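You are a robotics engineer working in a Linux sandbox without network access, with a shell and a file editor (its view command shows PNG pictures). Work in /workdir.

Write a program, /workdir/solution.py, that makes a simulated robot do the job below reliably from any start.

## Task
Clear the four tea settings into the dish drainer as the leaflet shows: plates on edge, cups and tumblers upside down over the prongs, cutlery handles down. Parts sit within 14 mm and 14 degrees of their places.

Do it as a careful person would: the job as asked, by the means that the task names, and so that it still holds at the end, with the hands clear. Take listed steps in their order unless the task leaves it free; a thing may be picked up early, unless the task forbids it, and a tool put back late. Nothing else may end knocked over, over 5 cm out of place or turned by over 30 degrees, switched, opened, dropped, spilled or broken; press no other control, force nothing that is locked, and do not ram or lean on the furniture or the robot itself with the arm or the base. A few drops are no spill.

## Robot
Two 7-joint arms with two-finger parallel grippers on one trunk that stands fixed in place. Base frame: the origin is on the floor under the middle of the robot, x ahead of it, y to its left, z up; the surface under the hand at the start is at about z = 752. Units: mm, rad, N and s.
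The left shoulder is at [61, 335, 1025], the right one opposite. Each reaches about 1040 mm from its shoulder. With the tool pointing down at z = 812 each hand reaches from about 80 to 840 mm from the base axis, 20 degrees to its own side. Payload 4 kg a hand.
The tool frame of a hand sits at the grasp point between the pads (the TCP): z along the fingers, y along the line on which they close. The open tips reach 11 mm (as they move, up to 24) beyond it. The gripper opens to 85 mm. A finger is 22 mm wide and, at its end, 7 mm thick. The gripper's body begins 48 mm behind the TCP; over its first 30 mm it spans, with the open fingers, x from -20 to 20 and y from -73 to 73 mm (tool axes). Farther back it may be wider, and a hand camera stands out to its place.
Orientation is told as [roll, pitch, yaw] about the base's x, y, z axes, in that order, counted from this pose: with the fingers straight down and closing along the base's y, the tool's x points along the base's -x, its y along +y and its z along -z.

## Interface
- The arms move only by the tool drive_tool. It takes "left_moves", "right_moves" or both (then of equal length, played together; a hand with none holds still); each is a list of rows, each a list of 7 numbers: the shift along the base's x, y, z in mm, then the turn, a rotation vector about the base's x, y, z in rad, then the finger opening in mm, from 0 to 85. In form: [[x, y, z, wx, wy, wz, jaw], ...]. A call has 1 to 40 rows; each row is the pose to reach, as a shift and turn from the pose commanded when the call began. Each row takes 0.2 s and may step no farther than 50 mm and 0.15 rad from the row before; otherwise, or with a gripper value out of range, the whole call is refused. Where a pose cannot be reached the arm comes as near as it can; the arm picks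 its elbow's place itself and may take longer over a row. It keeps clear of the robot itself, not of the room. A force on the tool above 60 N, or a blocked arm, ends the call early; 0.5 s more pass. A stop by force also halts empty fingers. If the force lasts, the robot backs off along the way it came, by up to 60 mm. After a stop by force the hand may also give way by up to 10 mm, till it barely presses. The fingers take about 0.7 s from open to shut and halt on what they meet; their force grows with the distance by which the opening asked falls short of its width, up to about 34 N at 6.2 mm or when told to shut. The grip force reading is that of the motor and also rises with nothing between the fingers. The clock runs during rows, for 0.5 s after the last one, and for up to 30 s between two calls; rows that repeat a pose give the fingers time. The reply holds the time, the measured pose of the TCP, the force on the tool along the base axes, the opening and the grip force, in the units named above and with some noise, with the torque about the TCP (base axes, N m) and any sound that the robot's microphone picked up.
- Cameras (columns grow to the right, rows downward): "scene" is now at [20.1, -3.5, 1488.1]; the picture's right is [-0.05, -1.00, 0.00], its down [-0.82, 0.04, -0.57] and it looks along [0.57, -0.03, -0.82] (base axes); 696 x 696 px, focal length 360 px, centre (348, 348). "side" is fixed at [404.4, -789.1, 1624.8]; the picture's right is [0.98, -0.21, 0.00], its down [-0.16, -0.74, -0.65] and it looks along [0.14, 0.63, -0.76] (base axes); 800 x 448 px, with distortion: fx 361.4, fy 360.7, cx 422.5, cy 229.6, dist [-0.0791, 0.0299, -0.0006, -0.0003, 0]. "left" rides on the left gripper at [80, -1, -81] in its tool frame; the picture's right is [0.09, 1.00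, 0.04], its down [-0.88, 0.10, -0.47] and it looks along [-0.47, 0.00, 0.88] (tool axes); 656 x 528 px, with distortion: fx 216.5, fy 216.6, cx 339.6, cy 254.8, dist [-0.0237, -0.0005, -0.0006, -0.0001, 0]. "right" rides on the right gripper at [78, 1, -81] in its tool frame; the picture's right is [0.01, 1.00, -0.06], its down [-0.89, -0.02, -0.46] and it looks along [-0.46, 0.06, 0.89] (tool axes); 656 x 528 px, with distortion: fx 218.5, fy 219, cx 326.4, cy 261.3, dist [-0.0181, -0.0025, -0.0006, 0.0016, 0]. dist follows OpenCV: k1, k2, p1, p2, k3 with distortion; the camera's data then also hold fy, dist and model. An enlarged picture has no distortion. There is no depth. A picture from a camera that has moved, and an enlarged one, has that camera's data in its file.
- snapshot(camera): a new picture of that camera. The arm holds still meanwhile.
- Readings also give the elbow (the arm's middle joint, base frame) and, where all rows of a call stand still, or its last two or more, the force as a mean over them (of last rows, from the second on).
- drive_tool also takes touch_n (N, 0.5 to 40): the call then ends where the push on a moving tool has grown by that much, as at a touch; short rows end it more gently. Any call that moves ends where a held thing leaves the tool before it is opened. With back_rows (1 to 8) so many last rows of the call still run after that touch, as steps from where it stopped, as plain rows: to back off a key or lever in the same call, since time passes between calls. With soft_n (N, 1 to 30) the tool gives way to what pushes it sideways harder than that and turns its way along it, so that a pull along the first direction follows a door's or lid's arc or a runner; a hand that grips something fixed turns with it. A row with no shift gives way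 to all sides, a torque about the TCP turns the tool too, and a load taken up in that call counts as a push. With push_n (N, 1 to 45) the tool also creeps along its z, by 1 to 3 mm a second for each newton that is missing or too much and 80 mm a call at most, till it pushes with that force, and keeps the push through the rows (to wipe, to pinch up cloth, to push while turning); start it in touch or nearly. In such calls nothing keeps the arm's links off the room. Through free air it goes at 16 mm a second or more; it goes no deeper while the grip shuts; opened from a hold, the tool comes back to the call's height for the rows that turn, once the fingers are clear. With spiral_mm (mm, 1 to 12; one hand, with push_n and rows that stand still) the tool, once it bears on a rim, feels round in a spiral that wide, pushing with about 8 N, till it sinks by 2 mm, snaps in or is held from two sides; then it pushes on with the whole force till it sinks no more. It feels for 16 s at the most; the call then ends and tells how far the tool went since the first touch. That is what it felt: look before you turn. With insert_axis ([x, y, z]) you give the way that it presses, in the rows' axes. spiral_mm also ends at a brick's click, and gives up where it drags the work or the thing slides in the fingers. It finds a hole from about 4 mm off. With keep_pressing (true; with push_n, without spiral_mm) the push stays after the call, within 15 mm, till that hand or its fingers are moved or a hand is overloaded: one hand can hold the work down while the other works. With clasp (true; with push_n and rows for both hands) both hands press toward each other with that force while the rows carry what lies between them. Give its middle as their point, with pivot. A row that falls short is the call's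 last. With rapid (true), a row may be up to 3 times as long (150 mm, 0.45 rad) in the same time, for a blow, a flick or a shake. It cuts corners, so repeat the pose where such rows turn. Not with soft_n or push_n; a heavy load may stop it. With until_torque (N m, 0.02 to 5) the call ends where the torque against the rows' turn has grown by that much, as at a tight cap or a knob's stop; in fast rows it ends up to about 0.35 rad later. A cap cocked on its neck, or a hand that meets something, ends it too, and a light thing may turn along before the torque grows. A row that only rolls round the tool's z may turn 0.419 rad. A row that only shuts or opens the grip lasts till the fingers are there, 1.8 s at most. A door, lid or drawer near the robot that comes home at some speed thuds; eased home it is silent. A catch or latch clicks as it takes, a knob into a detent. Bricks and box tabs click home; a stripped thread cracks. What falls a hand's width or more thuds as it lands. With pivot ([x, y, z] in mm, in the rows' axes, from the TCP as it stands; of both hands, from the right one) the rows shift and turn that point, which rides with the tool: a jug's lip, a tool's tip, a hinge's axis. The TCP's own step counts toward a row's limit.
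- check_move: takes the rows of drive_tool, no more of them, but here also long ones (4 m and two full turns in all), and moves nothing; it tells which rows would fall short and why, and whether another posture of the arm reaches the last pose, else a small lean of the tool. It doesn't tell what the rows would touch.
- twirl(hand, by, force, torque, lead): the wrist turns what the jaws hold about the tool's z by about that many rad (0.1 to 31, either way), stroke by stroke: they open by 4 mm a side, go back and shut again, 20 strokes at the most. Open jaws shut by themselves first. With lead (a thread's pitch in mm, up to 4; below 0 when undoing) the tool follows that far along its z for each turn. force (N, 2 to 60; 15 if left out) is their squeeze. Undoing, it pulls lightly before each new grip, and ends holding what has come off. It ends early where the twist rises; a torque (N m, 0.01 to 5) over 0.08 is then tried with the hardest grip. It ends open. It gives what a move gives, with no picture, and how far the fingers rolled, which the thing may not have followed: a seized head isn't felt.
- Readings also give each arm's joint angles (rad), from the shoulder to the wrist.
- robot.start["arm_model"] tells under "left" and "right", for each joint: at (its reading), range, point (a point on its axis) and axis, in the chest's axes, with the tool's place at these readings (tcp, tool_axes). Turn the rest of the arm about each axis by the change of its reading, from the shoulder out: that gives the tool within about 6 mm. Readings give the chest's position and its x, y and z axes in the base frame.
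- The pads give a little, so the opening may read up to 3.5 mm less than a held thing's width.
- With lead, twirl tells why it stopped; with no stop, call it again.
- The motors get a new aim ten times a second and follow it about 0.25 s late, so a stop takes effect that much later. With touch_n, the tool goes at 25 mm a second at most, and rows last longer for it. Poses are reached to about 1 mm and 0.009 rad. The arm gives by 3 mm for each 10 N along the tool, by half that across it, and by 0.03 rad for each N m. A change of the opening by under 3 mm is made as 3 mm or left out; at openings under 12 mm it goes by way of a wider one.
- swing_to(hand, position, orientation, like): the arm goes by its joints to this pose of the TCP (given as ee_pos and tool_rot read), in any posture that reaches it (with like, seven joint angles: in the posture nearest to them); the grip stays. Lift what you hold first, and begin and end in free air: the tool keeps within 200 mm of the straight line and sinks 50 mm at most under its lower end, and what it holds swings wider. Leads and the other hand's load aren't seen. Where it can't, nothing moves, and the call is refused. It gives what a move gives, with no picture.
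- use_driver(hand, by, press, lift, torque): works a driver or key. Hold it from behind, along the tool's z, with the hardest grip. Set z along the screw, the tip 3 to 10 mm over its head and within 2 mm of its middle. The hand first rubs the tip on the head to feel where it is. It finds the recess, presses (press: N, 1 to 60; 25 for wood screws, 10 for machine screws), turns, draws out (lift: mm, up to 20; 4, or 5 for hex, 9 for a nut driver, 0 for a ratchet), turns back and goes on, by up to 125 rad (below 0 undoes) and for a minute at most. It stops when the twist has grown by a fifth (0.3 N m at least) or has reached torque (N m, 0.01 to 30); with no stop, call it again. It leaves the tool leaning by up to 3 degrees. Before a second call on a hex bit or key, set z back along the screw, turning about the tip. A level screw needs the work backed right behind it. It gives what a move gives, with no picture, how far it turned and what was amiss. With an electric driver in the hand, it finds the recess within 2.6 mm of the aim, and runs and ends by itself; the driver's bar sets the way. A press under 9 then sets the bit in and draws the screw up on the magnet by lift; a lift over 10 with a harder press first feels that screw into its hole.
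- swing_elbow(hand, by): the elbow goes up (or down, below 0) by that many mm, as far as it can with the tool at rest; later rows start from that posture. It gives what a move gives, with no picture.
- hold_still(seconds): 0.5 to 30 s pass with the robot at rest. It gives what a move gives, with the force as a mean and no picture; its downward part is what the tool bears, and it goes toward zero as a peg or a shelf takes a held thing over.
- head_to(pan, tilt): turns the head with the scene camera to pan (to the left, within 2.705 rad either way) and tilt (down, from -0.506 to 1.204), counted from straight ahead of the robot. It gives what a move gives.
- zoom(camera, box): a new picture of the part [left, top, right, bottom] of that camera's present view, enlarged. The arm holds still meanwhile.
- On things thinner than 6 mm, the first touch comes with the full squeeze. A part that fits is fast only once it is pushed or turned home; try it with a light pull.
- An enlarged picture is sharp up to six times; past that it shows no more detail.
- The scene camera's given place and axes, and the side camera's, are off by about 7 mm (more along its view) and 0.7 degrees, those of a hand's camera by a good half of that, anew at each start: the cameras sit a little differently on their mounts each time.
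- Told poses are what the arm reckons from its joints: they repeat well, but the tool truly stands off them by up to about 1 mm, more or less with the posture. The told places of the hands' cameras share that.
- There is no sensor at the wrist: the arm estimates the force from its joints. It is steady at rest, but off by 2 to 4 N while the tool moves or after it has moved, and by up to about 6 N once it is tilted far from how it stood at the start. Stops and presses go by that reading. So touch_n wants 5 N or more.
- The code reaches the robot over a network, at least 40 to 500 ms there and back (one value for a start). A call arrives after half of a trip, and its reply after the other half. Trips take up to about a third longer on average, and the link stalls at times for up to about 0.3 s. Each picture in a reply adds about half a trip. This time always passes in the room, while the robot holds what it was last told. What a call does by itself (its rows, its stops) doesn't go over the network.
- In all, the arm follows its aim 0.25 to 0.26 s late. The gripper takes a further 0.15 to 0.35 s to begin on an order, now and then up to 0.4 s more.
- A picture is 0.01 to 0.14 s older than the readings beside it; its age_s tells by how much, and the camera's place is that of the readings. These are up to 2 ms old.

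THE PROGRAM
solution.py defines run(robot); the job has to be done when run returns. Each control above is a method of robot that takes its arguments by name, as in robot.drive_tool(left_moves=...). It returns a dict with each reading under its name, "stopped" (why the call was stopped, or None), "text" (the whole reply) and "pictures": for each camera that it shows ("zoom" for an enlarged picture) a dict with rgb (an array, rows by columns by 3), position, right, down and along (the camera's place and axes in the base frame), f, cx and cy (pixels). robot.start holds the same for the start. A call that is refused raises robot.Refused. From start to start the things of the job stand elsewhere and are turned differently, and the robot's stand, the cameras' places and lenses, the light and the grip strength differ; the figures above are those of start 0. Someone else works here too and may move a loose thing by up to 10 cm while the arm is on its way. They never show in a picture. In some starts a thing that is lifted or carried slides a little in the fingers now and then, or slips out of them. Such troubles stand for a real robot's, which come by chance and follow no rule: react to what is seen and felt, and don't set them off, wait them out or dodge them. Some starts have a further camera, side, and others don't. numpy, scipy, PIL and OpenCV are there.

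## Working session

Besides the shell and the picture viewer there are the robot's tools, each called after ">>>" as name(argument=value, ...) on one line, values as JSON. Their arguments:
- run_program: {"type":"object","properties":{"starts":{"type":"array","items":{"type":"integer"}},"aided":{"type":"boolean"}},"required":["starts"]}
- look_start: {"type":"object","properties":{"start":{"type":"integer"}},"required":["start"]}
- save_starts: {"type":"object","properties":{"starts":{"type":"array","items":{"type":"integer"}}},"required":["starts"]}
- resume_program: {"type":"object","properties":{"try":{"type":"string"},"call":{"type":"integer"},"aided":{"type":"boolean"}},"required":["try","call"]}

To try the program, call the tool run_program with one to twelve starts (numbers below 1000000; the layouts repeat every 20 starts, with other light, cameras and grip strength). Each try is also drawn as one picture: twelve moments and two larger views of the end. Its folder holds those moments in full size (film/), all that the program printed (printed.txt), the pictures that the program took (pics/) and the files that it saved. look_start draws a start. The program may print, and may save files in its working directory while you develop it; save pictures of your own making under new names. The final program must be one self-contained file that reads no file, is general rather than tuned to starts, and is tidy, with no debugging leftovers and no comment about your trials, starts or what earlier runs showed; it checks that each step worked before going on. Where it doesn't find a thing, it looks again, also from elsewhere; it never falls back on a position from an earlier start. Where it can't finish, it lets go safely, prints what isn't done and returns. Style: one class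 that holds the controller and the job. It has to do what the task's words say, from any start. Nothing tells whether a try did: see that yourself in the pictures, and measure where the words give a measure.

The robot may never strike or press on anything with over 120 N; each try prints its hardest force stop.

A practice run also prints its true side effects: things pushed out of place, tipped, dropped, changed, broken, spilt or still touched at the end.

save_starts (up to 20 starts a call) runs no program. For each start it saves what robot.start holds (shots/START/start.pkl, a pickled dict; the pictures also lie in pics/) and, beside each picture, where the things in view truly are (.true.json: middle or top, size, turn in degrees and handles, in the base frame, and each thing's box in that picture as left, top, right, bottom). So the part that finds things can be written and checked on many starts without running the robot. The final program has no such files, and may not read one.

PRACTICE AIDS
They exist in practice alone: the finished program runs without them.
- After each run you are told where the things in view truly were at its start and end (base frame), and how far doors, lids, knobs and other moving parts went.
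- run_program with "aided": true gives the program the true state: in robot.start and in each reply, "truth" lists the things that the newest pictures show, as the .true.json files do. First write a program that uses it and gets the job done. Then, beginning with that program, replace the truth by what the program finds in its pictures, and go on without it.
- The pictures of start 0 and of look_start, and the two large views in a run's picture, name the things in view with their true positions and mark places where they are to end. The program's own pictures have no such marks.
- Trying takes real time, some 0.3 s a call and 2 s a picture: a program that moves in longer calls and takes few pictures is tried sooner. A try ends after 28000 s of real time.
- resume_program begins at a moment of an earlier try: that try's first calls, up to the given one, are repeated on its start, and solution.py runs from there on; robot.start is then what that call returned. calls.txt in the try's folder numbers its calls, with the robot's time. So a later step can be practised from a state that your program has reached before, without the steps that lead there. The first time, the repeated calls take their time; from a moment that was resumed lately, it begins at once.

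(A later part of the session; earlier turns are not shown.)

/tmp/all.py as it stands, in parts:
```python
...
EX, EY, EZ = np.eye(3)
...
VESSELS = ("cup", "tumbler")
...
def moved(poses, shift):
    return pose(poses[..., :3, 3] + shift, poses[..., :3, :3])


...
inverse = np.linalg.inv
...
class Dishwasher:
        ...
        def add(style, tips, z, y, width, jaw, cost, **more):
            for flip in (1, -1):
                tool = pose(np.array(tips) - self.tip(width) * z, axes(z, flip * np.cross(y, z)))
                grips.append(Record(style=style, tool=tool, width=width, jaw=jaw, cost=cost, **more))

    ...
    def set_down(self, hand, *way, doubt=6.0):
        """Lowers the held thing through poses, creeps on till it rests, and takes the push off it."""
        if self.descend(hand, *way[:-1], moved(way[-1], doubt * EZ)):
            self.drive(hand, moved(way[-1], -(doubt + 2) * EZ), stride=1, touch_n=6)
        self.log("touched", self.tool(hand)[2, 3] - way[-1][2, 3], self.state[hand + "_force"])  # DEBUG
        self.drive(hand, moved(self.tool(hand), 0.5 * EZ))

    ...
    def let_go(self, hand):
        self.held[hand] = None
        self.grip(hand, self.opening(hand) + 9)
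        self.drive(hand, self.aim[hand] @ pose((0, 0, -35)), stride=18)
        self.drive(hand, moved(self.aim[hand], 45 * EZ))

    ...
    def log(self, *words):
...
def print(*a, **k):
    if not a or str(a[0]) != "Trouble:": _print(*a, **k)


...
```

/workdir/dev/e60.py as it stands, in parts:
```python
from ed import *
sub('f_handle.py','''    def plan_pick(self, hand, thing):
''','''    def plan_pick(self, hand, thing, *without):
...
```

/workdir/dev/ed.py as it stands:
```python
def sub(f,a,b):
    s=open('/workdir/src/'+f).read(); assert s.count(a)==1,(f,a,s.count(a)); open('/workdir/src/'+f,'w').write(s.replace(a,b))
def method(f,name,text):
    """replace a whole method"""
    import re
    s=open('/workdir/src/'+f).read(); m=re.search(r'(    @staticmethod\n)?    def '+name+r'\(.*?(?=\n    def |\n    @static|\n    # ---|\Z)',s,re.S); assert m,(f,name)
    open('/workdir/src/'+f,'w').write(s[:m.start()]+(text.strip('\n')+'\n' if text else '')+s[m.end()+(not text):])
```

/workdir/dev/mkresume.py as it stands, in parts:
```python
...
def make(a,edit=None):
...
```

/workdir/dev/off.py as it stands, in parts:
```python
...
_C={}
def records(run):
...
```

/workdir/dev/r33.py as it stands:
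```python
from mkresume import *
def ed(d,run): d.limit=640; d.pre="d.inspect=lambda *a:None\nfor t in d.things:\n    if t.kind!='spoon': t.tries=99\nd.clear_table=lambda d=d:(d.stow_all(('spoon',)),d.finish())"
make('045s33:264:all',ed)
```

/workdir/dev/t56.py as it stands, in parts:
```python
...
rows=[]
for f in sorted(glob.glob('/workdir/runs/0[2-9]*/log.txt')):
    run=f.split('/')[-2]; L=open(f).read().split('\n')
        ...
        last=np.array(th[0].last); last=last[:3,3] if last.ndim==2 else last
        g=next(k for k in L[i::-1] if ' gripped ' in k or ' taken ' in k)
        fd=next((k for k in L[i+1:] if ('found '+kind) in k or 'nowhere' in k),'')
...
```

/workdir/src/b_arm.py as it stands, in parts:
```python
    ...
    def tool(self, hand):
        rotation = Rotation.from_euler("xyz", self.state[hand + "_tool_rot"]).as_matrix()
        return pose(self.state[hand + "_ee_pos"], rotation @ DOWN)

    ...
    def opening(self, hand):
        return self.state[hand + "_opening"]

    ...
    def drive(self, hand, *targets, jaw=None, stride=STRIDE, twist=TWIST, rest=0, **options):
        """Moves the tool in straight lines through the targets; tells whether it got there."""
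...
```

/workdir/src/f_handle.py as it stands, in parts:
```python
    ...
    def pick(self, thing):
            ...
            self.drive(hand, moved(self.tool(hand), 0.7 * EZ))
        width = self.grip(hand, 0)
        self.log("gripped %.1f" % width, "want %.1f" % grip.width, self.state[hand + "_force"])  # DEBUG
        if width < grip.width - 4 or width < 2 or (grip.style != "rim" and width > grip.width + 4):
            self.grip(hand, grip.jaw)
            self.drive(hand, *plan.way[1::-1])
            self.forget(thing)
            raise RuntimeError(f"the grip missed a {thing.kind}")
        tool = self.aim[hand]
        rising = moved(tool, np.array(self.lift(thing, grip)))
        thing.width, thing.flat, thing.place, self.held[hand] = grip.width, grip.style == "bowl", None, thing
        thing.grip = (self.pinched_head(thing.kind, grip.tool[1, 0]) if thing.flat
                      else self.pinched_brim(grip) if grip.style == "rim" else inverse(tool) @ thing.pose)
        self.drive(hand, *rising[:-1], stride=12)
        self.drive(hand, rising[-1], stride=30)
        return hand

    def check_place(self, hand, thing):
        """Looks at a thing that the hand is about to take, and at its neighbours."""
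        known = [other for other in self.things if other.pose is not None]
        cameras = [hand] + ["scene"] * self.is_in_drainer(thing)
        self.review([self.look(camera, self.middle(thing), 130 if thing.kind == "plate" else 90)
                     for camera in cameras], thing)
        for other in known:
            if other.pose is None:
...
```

```bash
cd /workdir/dev && export OMP_NUM_THREADS=1 OPENBLAS_NUM_THREADS=1 && sed -i "s/g=next(k for k in L\[i::-1\] if ' gripped ' in k or ' taken ' in k)/g=next((k for k in L[i::-1] if ' gripped ' in k or ' taken ' in k),l)/" t56.py && timeout 550 python3 -W ignore t56.py
```

```text
050_start51   cup     right g + 5s at [548. -52. 125.] -> LOST
050_start51   cup     right g + 5s at [472. -24. 125.] ->   80 mm t90
039_start166  cup     left  g + 6s at [-482.  -22.  126.] ->   91 mm t89
029_start68   cup     right g + 5s at [ 449. -119.  126.] ->   13 mm t0
020_start62   cup     left  g + 6s at [-496.   47.  127.] ->   89 mm t86
031_start108  cup     left  g + 6s at [-513.  183.  127.] ->   74 mm t89
030_start103  fork    left  g + 1s at [-323.  163.   36.] ->    3 mm t11
033_start147  fork    left  g + 4s at [-327. -120.   59.] ->    5 mm t10
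031_start124  fork    left  g + 5s at [-450.  -91.  105.] ->    4 mm t2
043_start10   fork    right g + 5s at [359. -57. 115.] ->   26 mm t99
030_start103  fork    left  g + 6s at [-323.  159.  117.] ->   62 mm t13
031_start127  fork    right g + 5s at [331.  76. 119.] ->   28 mm t9
033_start129  fork    left  g + 5s at [-317. -132.  120.] ->   48 mm t10
030_start107  fork    left  g + 5s at [-331.   98.  120.] -> LOST
030_start107  fork    left  g + 5s at [-327. -119.  120.] ->   30 mm t10
050_start54   fork    left  g + 6s at [-331.  -22.  120.] ->   55 mm t12
030_start107  fork    right g + 5s at [313. -78. 120.] ->   78 mm t4
039_start168  fork    right g + 6s at [ 345. -122.  120.] ->   30 mm t10
020_start48   fork    right g + 7s at [286.  98. 121.] ->  103 mm t39
043_start10   fork    right g + 5s at [ 287. -198.  121.] ->  195 mm t168
028_start24   fork    left  g + 3s at [-209.   67.  142.] ->   10 mm t179
045_start39   plate   left  g + 5s at [-310.  -74.   29.] ->    8 mm t1
039_start168  plate   right g + 7s at [311. 100. 127.] ->   23 mm t1
039_start163  plate   left  g + 7s at [-306.  -42.  127.] ->   36 mm t1
020_start48   plate   right g + 7s at [312. 106. 137.] ->   38 mm t1
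045_start33   plate   left  g + 7s at [-314.   36.  137.] ->   31 mm t1
045_start33   plate   left  g + 7s at [-361.   37.  145.] ->   69 mm t1
037_start144  plate   right T + 0s at [-272.  -53.  154.] ->   61 mm t2
033_start144  plate   right g +77s at [-82.  53. 183.] -> LOST
033_start144  plate   right g +12s at [-81.  53. 256.] -> LOST
031_start122  plate   left  g + 8s at [-288.   82.  260.] ->  111 mm t1
021_start43   spoon   right g +20s at [359. 112.  18.] ->  284 mm t92
021_start43   spoon   right g +44s at [359. 112.  18.] ->  127 mm t90
039_start169  spoon   right g + 4s at [326. 138.  58.] ->   13 mm t16
031_start89   spoon   left  g + 4s at [-310.   63.   58.] ->   12 mm t11
030_start101  spoon   left  g + 5s at [-303.   29.   58.] ->    7 mm t22
029_start83   spoon   left  g + 4s at [-291.  -34.   61.] -> LOST
039_start166  spoon   right g + 6s at [315. -97. 117.] ->   28 mm t12
033_start140  spoon   left  g + 5s at [-311.   20.  117.] ->   31 mm t18
030_start107  spoon   right g + 5s at [355. -79. 119.] ->   28 mm t11
050_start58   spoon   right g + 5s at [ 336. -105.  119.] ->   16 mm t10
031_start88   spoon   left  g + 5s at [-280.   80.  119.] ->   23 mm t15
031_start89   spoon   right g + 5s at [354. -74. 119.] ->   15 mm t11
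031_start122  spoon   left  g + 6s at [-322.   82.  120.] ->   53 mm t12
029_start68   spoon   left  g + 4s at [-281.   81.  120.] ->   22 mm t11
031_start121  spoon   left  t +12s at [-176. -107.  136.] -> LOST
021_start43   spoon   right g + 8s at [271.  57. 142.] ->   35 mm t96
020_start43   spoon   left  t +10s at [ 83. -41. 225.] ->  127 mm t39
030_start101  tumbler right g + 6s at [ 252. -109.  120.] ->    4 mm t88
020_start48   tumbler left  g + 6s at [-383.  -14.  123.] ->   48 mm t88
030_start101  tumbler left  g +13s at [-382.  -95.  123.] ->   74 mm t87
039_start160  tumbler right g + 5s at [434. 231. 137.] ->   85 mm t89
020_start48   tumbler left  g + 6s at [-442.  -99.  138.] ->  103 mm t88
030_start101  tumbler right g +11s at [ 264. -102.  142.] ->   14 mm t87
031_start121  tumbler right g +10s at [374.  84. 185.] ->  186 mm t88
045_start39   tumbler right g +14s at [320. -61. 189.] ->  114 mm t88
029_start68   tumbler right t +14s at [233.   2. 192.] ->  123 mm t88
020_start63   tumbler right t +12s at [236. -43. 193.] ->  252 mm t86
050_start56   tumbler right g +12s at [360. -46. 193.] -> LOST
031_start124  tumbler left  g +14s at [-343.   65.  211.] ->  370 mm t88
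020_start43   tumbler left  g +14s at [-367.   -9.  222.] -> LOST
030_start101  tumbler right g +13s at [335.  31. 230.] ->  218 mm t88
050_start75   tumbler left  t + 7s at [293.   7. 249.] ->  109 mm t88
043_start10   tumbler left  g +11s at [-336.   29.  265.] -> LOST
```

```bash
cd /workdir/dev && export OMP_NUM_THREADS=1 OPENBLAS_NUM_THREADS=1 && cat > t57.py <<'P'
# opening at the meeting against the opening right after the grip
from off import *
import off,re
A={}
for f in sorted(glob.glob('/workdir/runs/0[2-9]*/log.txt')):
    run=f.split('/')[-2]; L=open(f).read().split('\n')
    G=[(int(l.split()[0]),l.split()[1],float(l.split()[2])) for l in L if ' gripped ' in l or ' taken ' in l]
    try: R,_=records(run)
    except Exception: continue
    done=set()
    for r in R:
        for h,t in r['held'].items():
            if t and t.kind in VESSELS:
                g=[g for g in G if g[0]<=r['state']['clock']]
                if not g or g[-1] in done: continue
                done.add(g[-1]); dw=r['state'][h+'_opening']-g[-1][2]; A.setdefault((t.kind,g[-1][1]),[]).append(dw)
                if abs(dw)>.7:
                    print(run,r['n'],t.kind,g[-1],'%.1f'%dw,[l[l.find(' d ['):][:50] for l in L if ' FIT ' in l and int(l.split()[0])>=r['state']['clock']-1][:1])
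    off._C.clear()
for k,a in A.items(): print(k,len(a),np.percentile(a,(1,5,50,95,99)))
P
timeout 570 python3 -W ignore t57.py; cd ..; for x in 031_start121 045_start39 031_start124 020_start43 043_start10 030_start101; do grep -B2 "TROUBLE a tumbler slipped" runs/$x/log.txt | grep short | cut -c1-250; done
```

```text
020_start46 215 cup (1184, 'gripped', 48.7) 17.2 [' d [ 2.3  2.7  2.   2.  -1.3 -0.1] 0 0.00 0.00']
020_start46 243 cup (1290, 'gripped', 46.0) 38.8 [' d [-0.2  2.8 -1.  -2.1  0.  -0. ] 0 0.60 0.72 0.9']
020_start49 184 cup (1245, 'gripped', 51.6) -0.9 [' d [-1.   0.4 -1.5 -1.6 -7.2  0.5] 0 0.00 0.00 0.0']
029_start68 176 cup (912, 'taken', 49.6) -0.9 [' d [ 0.6  1.2  1.  -1.   1.4  2.3] 0 0.00 0.00']
030_start100 215 tumbler (1130, 'taken', 42.0) -0.9 [' d [ 1.5  1.  -3.7 -0.1 -0.5  0.1] 0 0.63 0.87']
030_start103 227 cup (1332, 'gripped', 49.2) -0.9 [' d [-0.3  0.   0.  -1.5 -4.8  0.8] 0 0.00 0.00 0.0']
030_start103 273 tumbler (1630, 'taken', 41.7) -0.9 [' d [-0.2  0.7 -4.5  0.9  0.4 -0.1] 0 0.90 0.98']
030_start103 283 tumbler (1705, 'taken', 42.0) -0.9 [' d [ 0.6  0.7 -3.1 -0.1  0.1  0. ] 0 0.86 0.99']
030_start83 249 tumbler (1368, 'taken', 42.4) -0.8 [' d [-0.2  0.3 -0.4 -0.1 -0.2  0.2] 0 0.74 0.90']
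030_start89 201 cup (1214, 'taken', 50.4) -1.2 [' d [ 2.1  2.9 -7.2 -0.4  1.3  2.5] 0 0.00 0.00']
030_start89 260 tumbler (1619, 'gripped', 47.2) -0.8 [' d [ 0.5  1.8 -1.1  0.3 -0.3 -0.3] 0 0.82 1.02 0.8']
031_start120 185 cup (1049, 'gripped', 49.3) -1.1 [' d [-0.2 -0.8 -1.5 -0.8  2.8  0.6] 0 0.00 0.00 0.0']
031_start121 332 tumbler (1837, 'taken', 42.4) -0.8 [' d [ 0.5  0.1 -6.5 -1.5 -0.8  0.4] 0 0.93 0.90']
031_start121 356 tumbler (1961, 'taken', 42.8) -0.8 [' d [ 0.3 -0.5 -1.3  0.4  0.2  0. ] 0 0.75 0.86']
031_start122 261 tumbler (1513, 'gripped', 48.1) -0.8 [' d [ 0.6  0.6 -0.6 -0.4  0.1 -0.7] 0 0.75 0.96 0.8']
031_start124 219 cup (1211, 'taken', 51.2) -0.8 [' d [-2.  -2.3 -0.   1.  -0.6  5.6] 0 0.00 0.00']
031_start88 188 cup (942, 'taken', 50.2) -0.7 [' d [-0.7 -0.1 -0.6 -0.2 -0.7 -0.1] 0 0.00 0.00']
031_start88 238 tumbler (1275, 'taken', 42.9) -1.0 [' d [ 0.2 -0.1 -5.9  0.8 -0.1 -0.2] 0 0.83 0.94']
033_start140 228 tumbler (1233, 'taken', 42.0) -0.9 [' d [ 0.9 -0.3 -1.3 -0.5  0.7 -0.3] 0 0.92 0.89']
033_start145 178 cup (854, 'taken', 49.3) -0.9 [' d [ 2.1 -0.4  3.3  0.8  0.5 -0. ] 0 0.00 0.00']
033_start147 187 cup (1084, 'gripped', 50.0) -0.8 [' d [-0.3 -0.5 -0.6 -2.1 -2.5 -0.1] 0 0.00 0.00 0.0']
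039_start161 225 tumbler (1312, 'taken', 0.0) 44.4 [' d [0. 0. 0. 0. 0. 0.] 0 0.11 0.15 0.22']
039_start161 228 tumbler (1338, 'taken', 0.0) 44.4 [' d [0. 0. 0. 0. 0. 0.] 0 0.09 0.15 0.23']
050_start52 200 cup (1062, 'taken', 49.7) -0.9 [' d [ 1.8 -0.7  0.1  0.6  0.6 -2.7] 0 0.00 0.00']
('cup', 'gripped') 341 [-0.72 -0.4   0.    0.    0.  ]
('cup', 'taken') 327 [-0.87 -0.4   0.    0.    0.  ]
('tumbler', 'gripped') 329 [-0.57  0.    0.    0.    0.  ]
('tumbler', 'taken') 322 [-0.9 -0.4  0.   0.   0. ]
1887    short: right stopped in row 10 (right hand): the held thing left the tool; the commanded pose is now the measured one [-48.3  37.7  21.6   0.7   0.1  -0. ] [-1.   1.  -0.9  1.3 -0.1  1.4 -2.3] ['clock: 1887.2', "right joints allow a turn abou
1435    short: right stopped in row 18 (right hand): the held thing left the tool; the commanded pose is now the measured one [ 0.9 -0.5  1.2 -0.   0.  -0. ] [-1.3  1.6 -1.3  1.2  0.   1.6 -0.8] ['clock: 1434.8', "right joints allow a turn about the 
1556    short: left stopped in row 25 (left hand): the held thing left the tool; the commanded pose is now the measured one [-33.3 -17.2   6.   -0.4   0.2  -0.1] [-1.1  1.4 -1.1  1.2 -0.3  1.5 -0.4] ['clock: 1555.5', "left joints allow a turn about t
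1162    short: left stopped (left hand): the held thing left the tool; the commanded pose is now the measured one [ 0.1 -0.2 -0.5  0.  -0.   0. ] [-0.9  1.1 -0.8  1.1 -0.3  1.4 -0.4] ['clock: 1161.7', 'heard: thud', 'stopped (left hand): the held thi
2510    short: left stopped in row 16 (left hand): the held thing left the tool; the commanded pose is now the measured one [ 0.8 -1.1 -0.3  0.  -0.   0. ] [-0.9  1.4 -1.2  1.5 -0.4  1.1 -2.3] ['clock: 2510.4', "left joints allow a turn about the too
1334    short: left stopped (left hand): the held thing left the tool; the commanded pose is now the measured one [ 67.7 -10.7  82.1  -0.5  -0.1  -0.6] [-0.9  0.4 -0.4  2.  -0.4  0.7  1.6] ['clock: 1334.1', 'stopped (left hand): the held thing left t
1616    short: right stopped (right hand): the held thing left the tool; the commanded pose is now the measured one [-0.4  0.3 -0.5  0.  -0.  -0. ] [-1.2  1.4 -1.1  1.4 -0.3  1.5 -1.7] ['clock: 1616.1', 'heard: thud, thud', 'stopped (right hand): the
1753    short: right stopped in row 4 (right hand): the held thing left the tool; the commanded pose is now the measured one [ 29.5 215.6  12.1   0.   -0.1   0.4] [-0.8  1.2 -1.8  1.9  0.8  1.5  0.9] ['clock: 1752.6', "right joints allow a turn about
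1803    short: right stopped in row 3 (right hand): the held thing left the tool; the commanded pose is now the measured one [-0.6  0.1  0.1 -0.  -0.  -0. ] [-0.6  1.  -1.6  2.1  1.   1.3  0.1] ['clock: 1802.8', "right joints allow a turn about the t
```

```bash
cd /workdir/dev && export OMP_NUM_THREADS=1 OPENBLAS_NUM_THREADS=1 && grep " gripped " ../runs/039_start161/log.txt | awk '$1>1270 && $1<1312' && python3 - <<'P'
from ed import *
sub('f_handle.py','''        tool = self.aim[hand]
        rising =''','''        tool, rest = self.aim[hand], thing.pose
        rising =''')
sub('f_handle.py','''        self.drive(hand, rising[-1], stride=30)
        return hand
''','''        self.drive(hand, rising[-1], stride=30)
        self.log("lifted %.1f" % self.opening(hand))  # DEBUG
        # The fingers close further on a tapered vessel that slides, and so loose a grip must not be turned over.
        if thing.kind in VESSELS and self.opening(hand) < width - 1.4:
            self.set_down(hand, moved(tool, -18 * EZ), doubt=22)
            thing.pose = rest
            self.let_go(hand)
            raise RuntimeError(f"a {thing.kind} slid in the fingers and was put back")
        return hand
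''')
P
rm -f res/*.pkl; cat > r56.py <<'P'
from mkresume import *
def ed(d,run): d.limit=1600; d.pre='''
d.inspect=lambda *a:None
t=[t for t in d.things if t.place is None][0]; tool=moved(d.tool('right'),-99*EZ); rest=t.pose
t.width,t.grip=46.7,inverse(tool)@t.pose; d.held['right']=t; d.jaw['right']=0.0
d.log('opening after the lift',d.opening('right')); print('opening after the lift',d.opening('right'))
if 30<d.opening('right')<46.1-1.4:
    d.set_down('right',moved(tool,-18*EZ),doubt=22); t.pose=rest; d.let_go('right')
'''
make('050s56:1297:all',ed)
P
python3 -W ignore r56.py; cd ..; sh build.sh
```

```text
1285 gripped 45.5 want 46.5 [-0.2, 1.1, 1.5]
050_start56 (868, 1297.5, 'zoom') [('tumbler', False)]
```

>>> resume_program(try="050_start56", call=878, aided=true)

```text
start 56: the program ran to its end; ended at 1649 s after 169 calls; force stops 0; side effects: tea glass2 on the floor; picture: runs/051_start56/film.png
truly, at the start (base frame, mm): dish drainer middle [555.0, -59.0, 801.0], turned -88.0 degrees; blue cake plate middle [448.0, 239.0, 763.0], turned -76.0 degrees; cake fork middle [443.0, 258.0, 775.0], turned 14.0 degrees; coffee spoon middle [452.0, 219.0, 773.0], turned 10.0 degrees; blue cup middle [724.0, -539.0, 780.0], turned 50.0 degrees; yellow tumbler middle [569.0, 417.0, 792.0], turned 71.0 degrees; blue cake plate middle [645.0, 281.0, 763.0], turned -90.0 degrees; cake fork middle [640.0, 301.0, 775.0], turned 9.0 degrees; coffee spoon middle [647.0, 258.0, 773.0], turned -180.0 degrees; blue cup middle [492.0, 364.0, 780.0], turned -135.0 degrees; yellow tumbler middle [722.0, 435.0, 792.0], turned 53.0 degrees; blue cake plate middle [460.0, -397.0, 763.0], turned -105.0 degrees; cake fork middle [466.0, -378.0, 775.0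], turned -15.0 degrees; coffee spoon middle [455.0, -417.0, 773.0], turned -19.0 degrees; blue cup middle [406.0, -546.0, 780.0], turned -108.0 degrees; yellow tumbler middle [554.0, -524.0, 792.0], turned -129.0 degrees
truly, at the end (base frame, mm): dish drainer middle [555.0, -59.0, 801.0], turned -88.0 degrees; blue cake plate middle [601.0, 116.0, 842.0], turned 2.0 degrees; cake fork middle [490.0, -7.0, 829.0], turned 94.0 degrees; coffee spoon middle [445.0, -14.0, 822.0], turned 89.0 degrees; blue cup middle [461.0, -209.0, 791.0], turned -89.0 degrees; yellow tumbler middle [589.0, -106.0, 802.0], turned 71.0 degrees; blue cake plate middle [602.0, 69.0, 842.0], turned 53.0 degrees; cake fork middle [489.0, 37.0, 829.0], turned 86.0 degrees; coffee spoon middle [443.0, 30.0, 822.0], turned 94.0 degrees; blue cup middle [660.0, -203.0, 791.0], turned -86.0 degrees; yellow tumbler middle [524.0, -107.0, 802.0], turned -171.0 degrees; blue cake plate middle [605.0, 22.0, 842.0], turned -4.0 degrees; cake fork middle [485.0, 124.0, 829.0], turned 90.0 degrees; coffee spoon middle [440.0, 117.0, 822.0], turned 94.0 degrees; blue cup middle [593.0, -205.0, 791.0], turned -88.0 degrees; yellow tumbler middle [623.0, -236.0, 25.0], turned -54.0 degrees
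opening after the lift 46.1
(kinds)
    ~~~~~~~~~~~~~^^^^^^^
  File "solution.py", line 1930, in stow_all
    worked = self.attempt(self.search if thing.pose is None else self.stow, thing)
  File "solution.py", line 1909, in attempt
    self.log("TROUBLE", trouble); self.trouble(trouble)  # DEBUG
                                  ~~~~~~~~~~~~^^^^^^^^^
  File "solution.py", line 2001, in trouble
    if self.state["clock"] > getattr(self, "limit", 3300): raise ValueError("practice time is up")
                                                           ^^^^^^^^^^^^^^^^^^^^^^^^^^^^^^^^^^^^^^^
ValueError: practice time is up
```

```bash
cd /workdir && grep -v "refit" runs/051_start56/log.txt | cut -c1-200 | head -24
```

```text
1310 opening after the lift 46.1
1310 ===== tumbler 0
1310 meet cost 6.0 [285. -59. 230.] [-1.2  1.4 -1.2  1.2 -0.3  1.6 -2.8] [ 0.1  1.2 -0.9  1.5 -1.7  0.7 -1.6]
1317    short: right stopped (right hand): the held thing left the tool; the commanded pose is now the measured one [-0.1  0.2 -0.4 -0.  -0.   0. ] [-1.1  1.1 -0.9  1.2 -0.2  1.5 -2.4] ['clock: 1317.4
1320 TROUBLE a tumbler slipped out of the right hand
1320 ===== tumbler 1
1331 SEARCH tumbler 8 [0.]
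1337 SEARCH tumbler 9 [3.9 4.8 5.2]
1337 SEARCH tumbler 9 [0.]
1337 SEARCH tumbler 9 [0.]
1337 SEARCH tumbler 9 [0.]
1337 SEARCH tumbler 9 [0.]
1337 SEARCH tumbler 9 [0.]
1337 SEARCH tumbler 9 [0.]
1337 SEARCH tumbler 9 [0.]
1337 SEARCH tumbler 9 [0.]
1337 SEARCH tumbler 9 [0.]
1337 SEARCH tumbler 9 [0.]
1337 SEARCH tumbler 9 [0.]
1337 SEARCH tumbler 9 [0.]
1337 SEARCH tumbler 9 [0.]
1337 SEARCH tumbler 9 [0.]
1337 SEARCH tumbler 9 [0.]
1347 SEARCH tumbler 10 [7.7 5.3 6.7 6.1 4.  3.9 3.  7.3 2.7 7.5 5.7 6.9]
```

```bash
cd /workdir && wc -l src/* && cat final.sh
```

```text
   190 src/a_head.py
   430 src/b_arm.py
   235 src/c_see.py
   211 src/d_match.py
   296 src/e_find.py
   341 src/f_handle.py
   261 src/g_place.py
  1964 total
# builds the final program without debugging lines
cd /workdir
python3 - <<'P'
import glob
parts=[''.join(l for l in open(f) if '# DEBUG' not in l).strip('\n') for f in sorted(glob.glob('src/[a-y]_*.py'))]
open('solution.py','w').write('\n\n'.join(parts)+'\n\n\ndef run(robot):\n    Dishwasher(robot).clear_table()\n')
P
```

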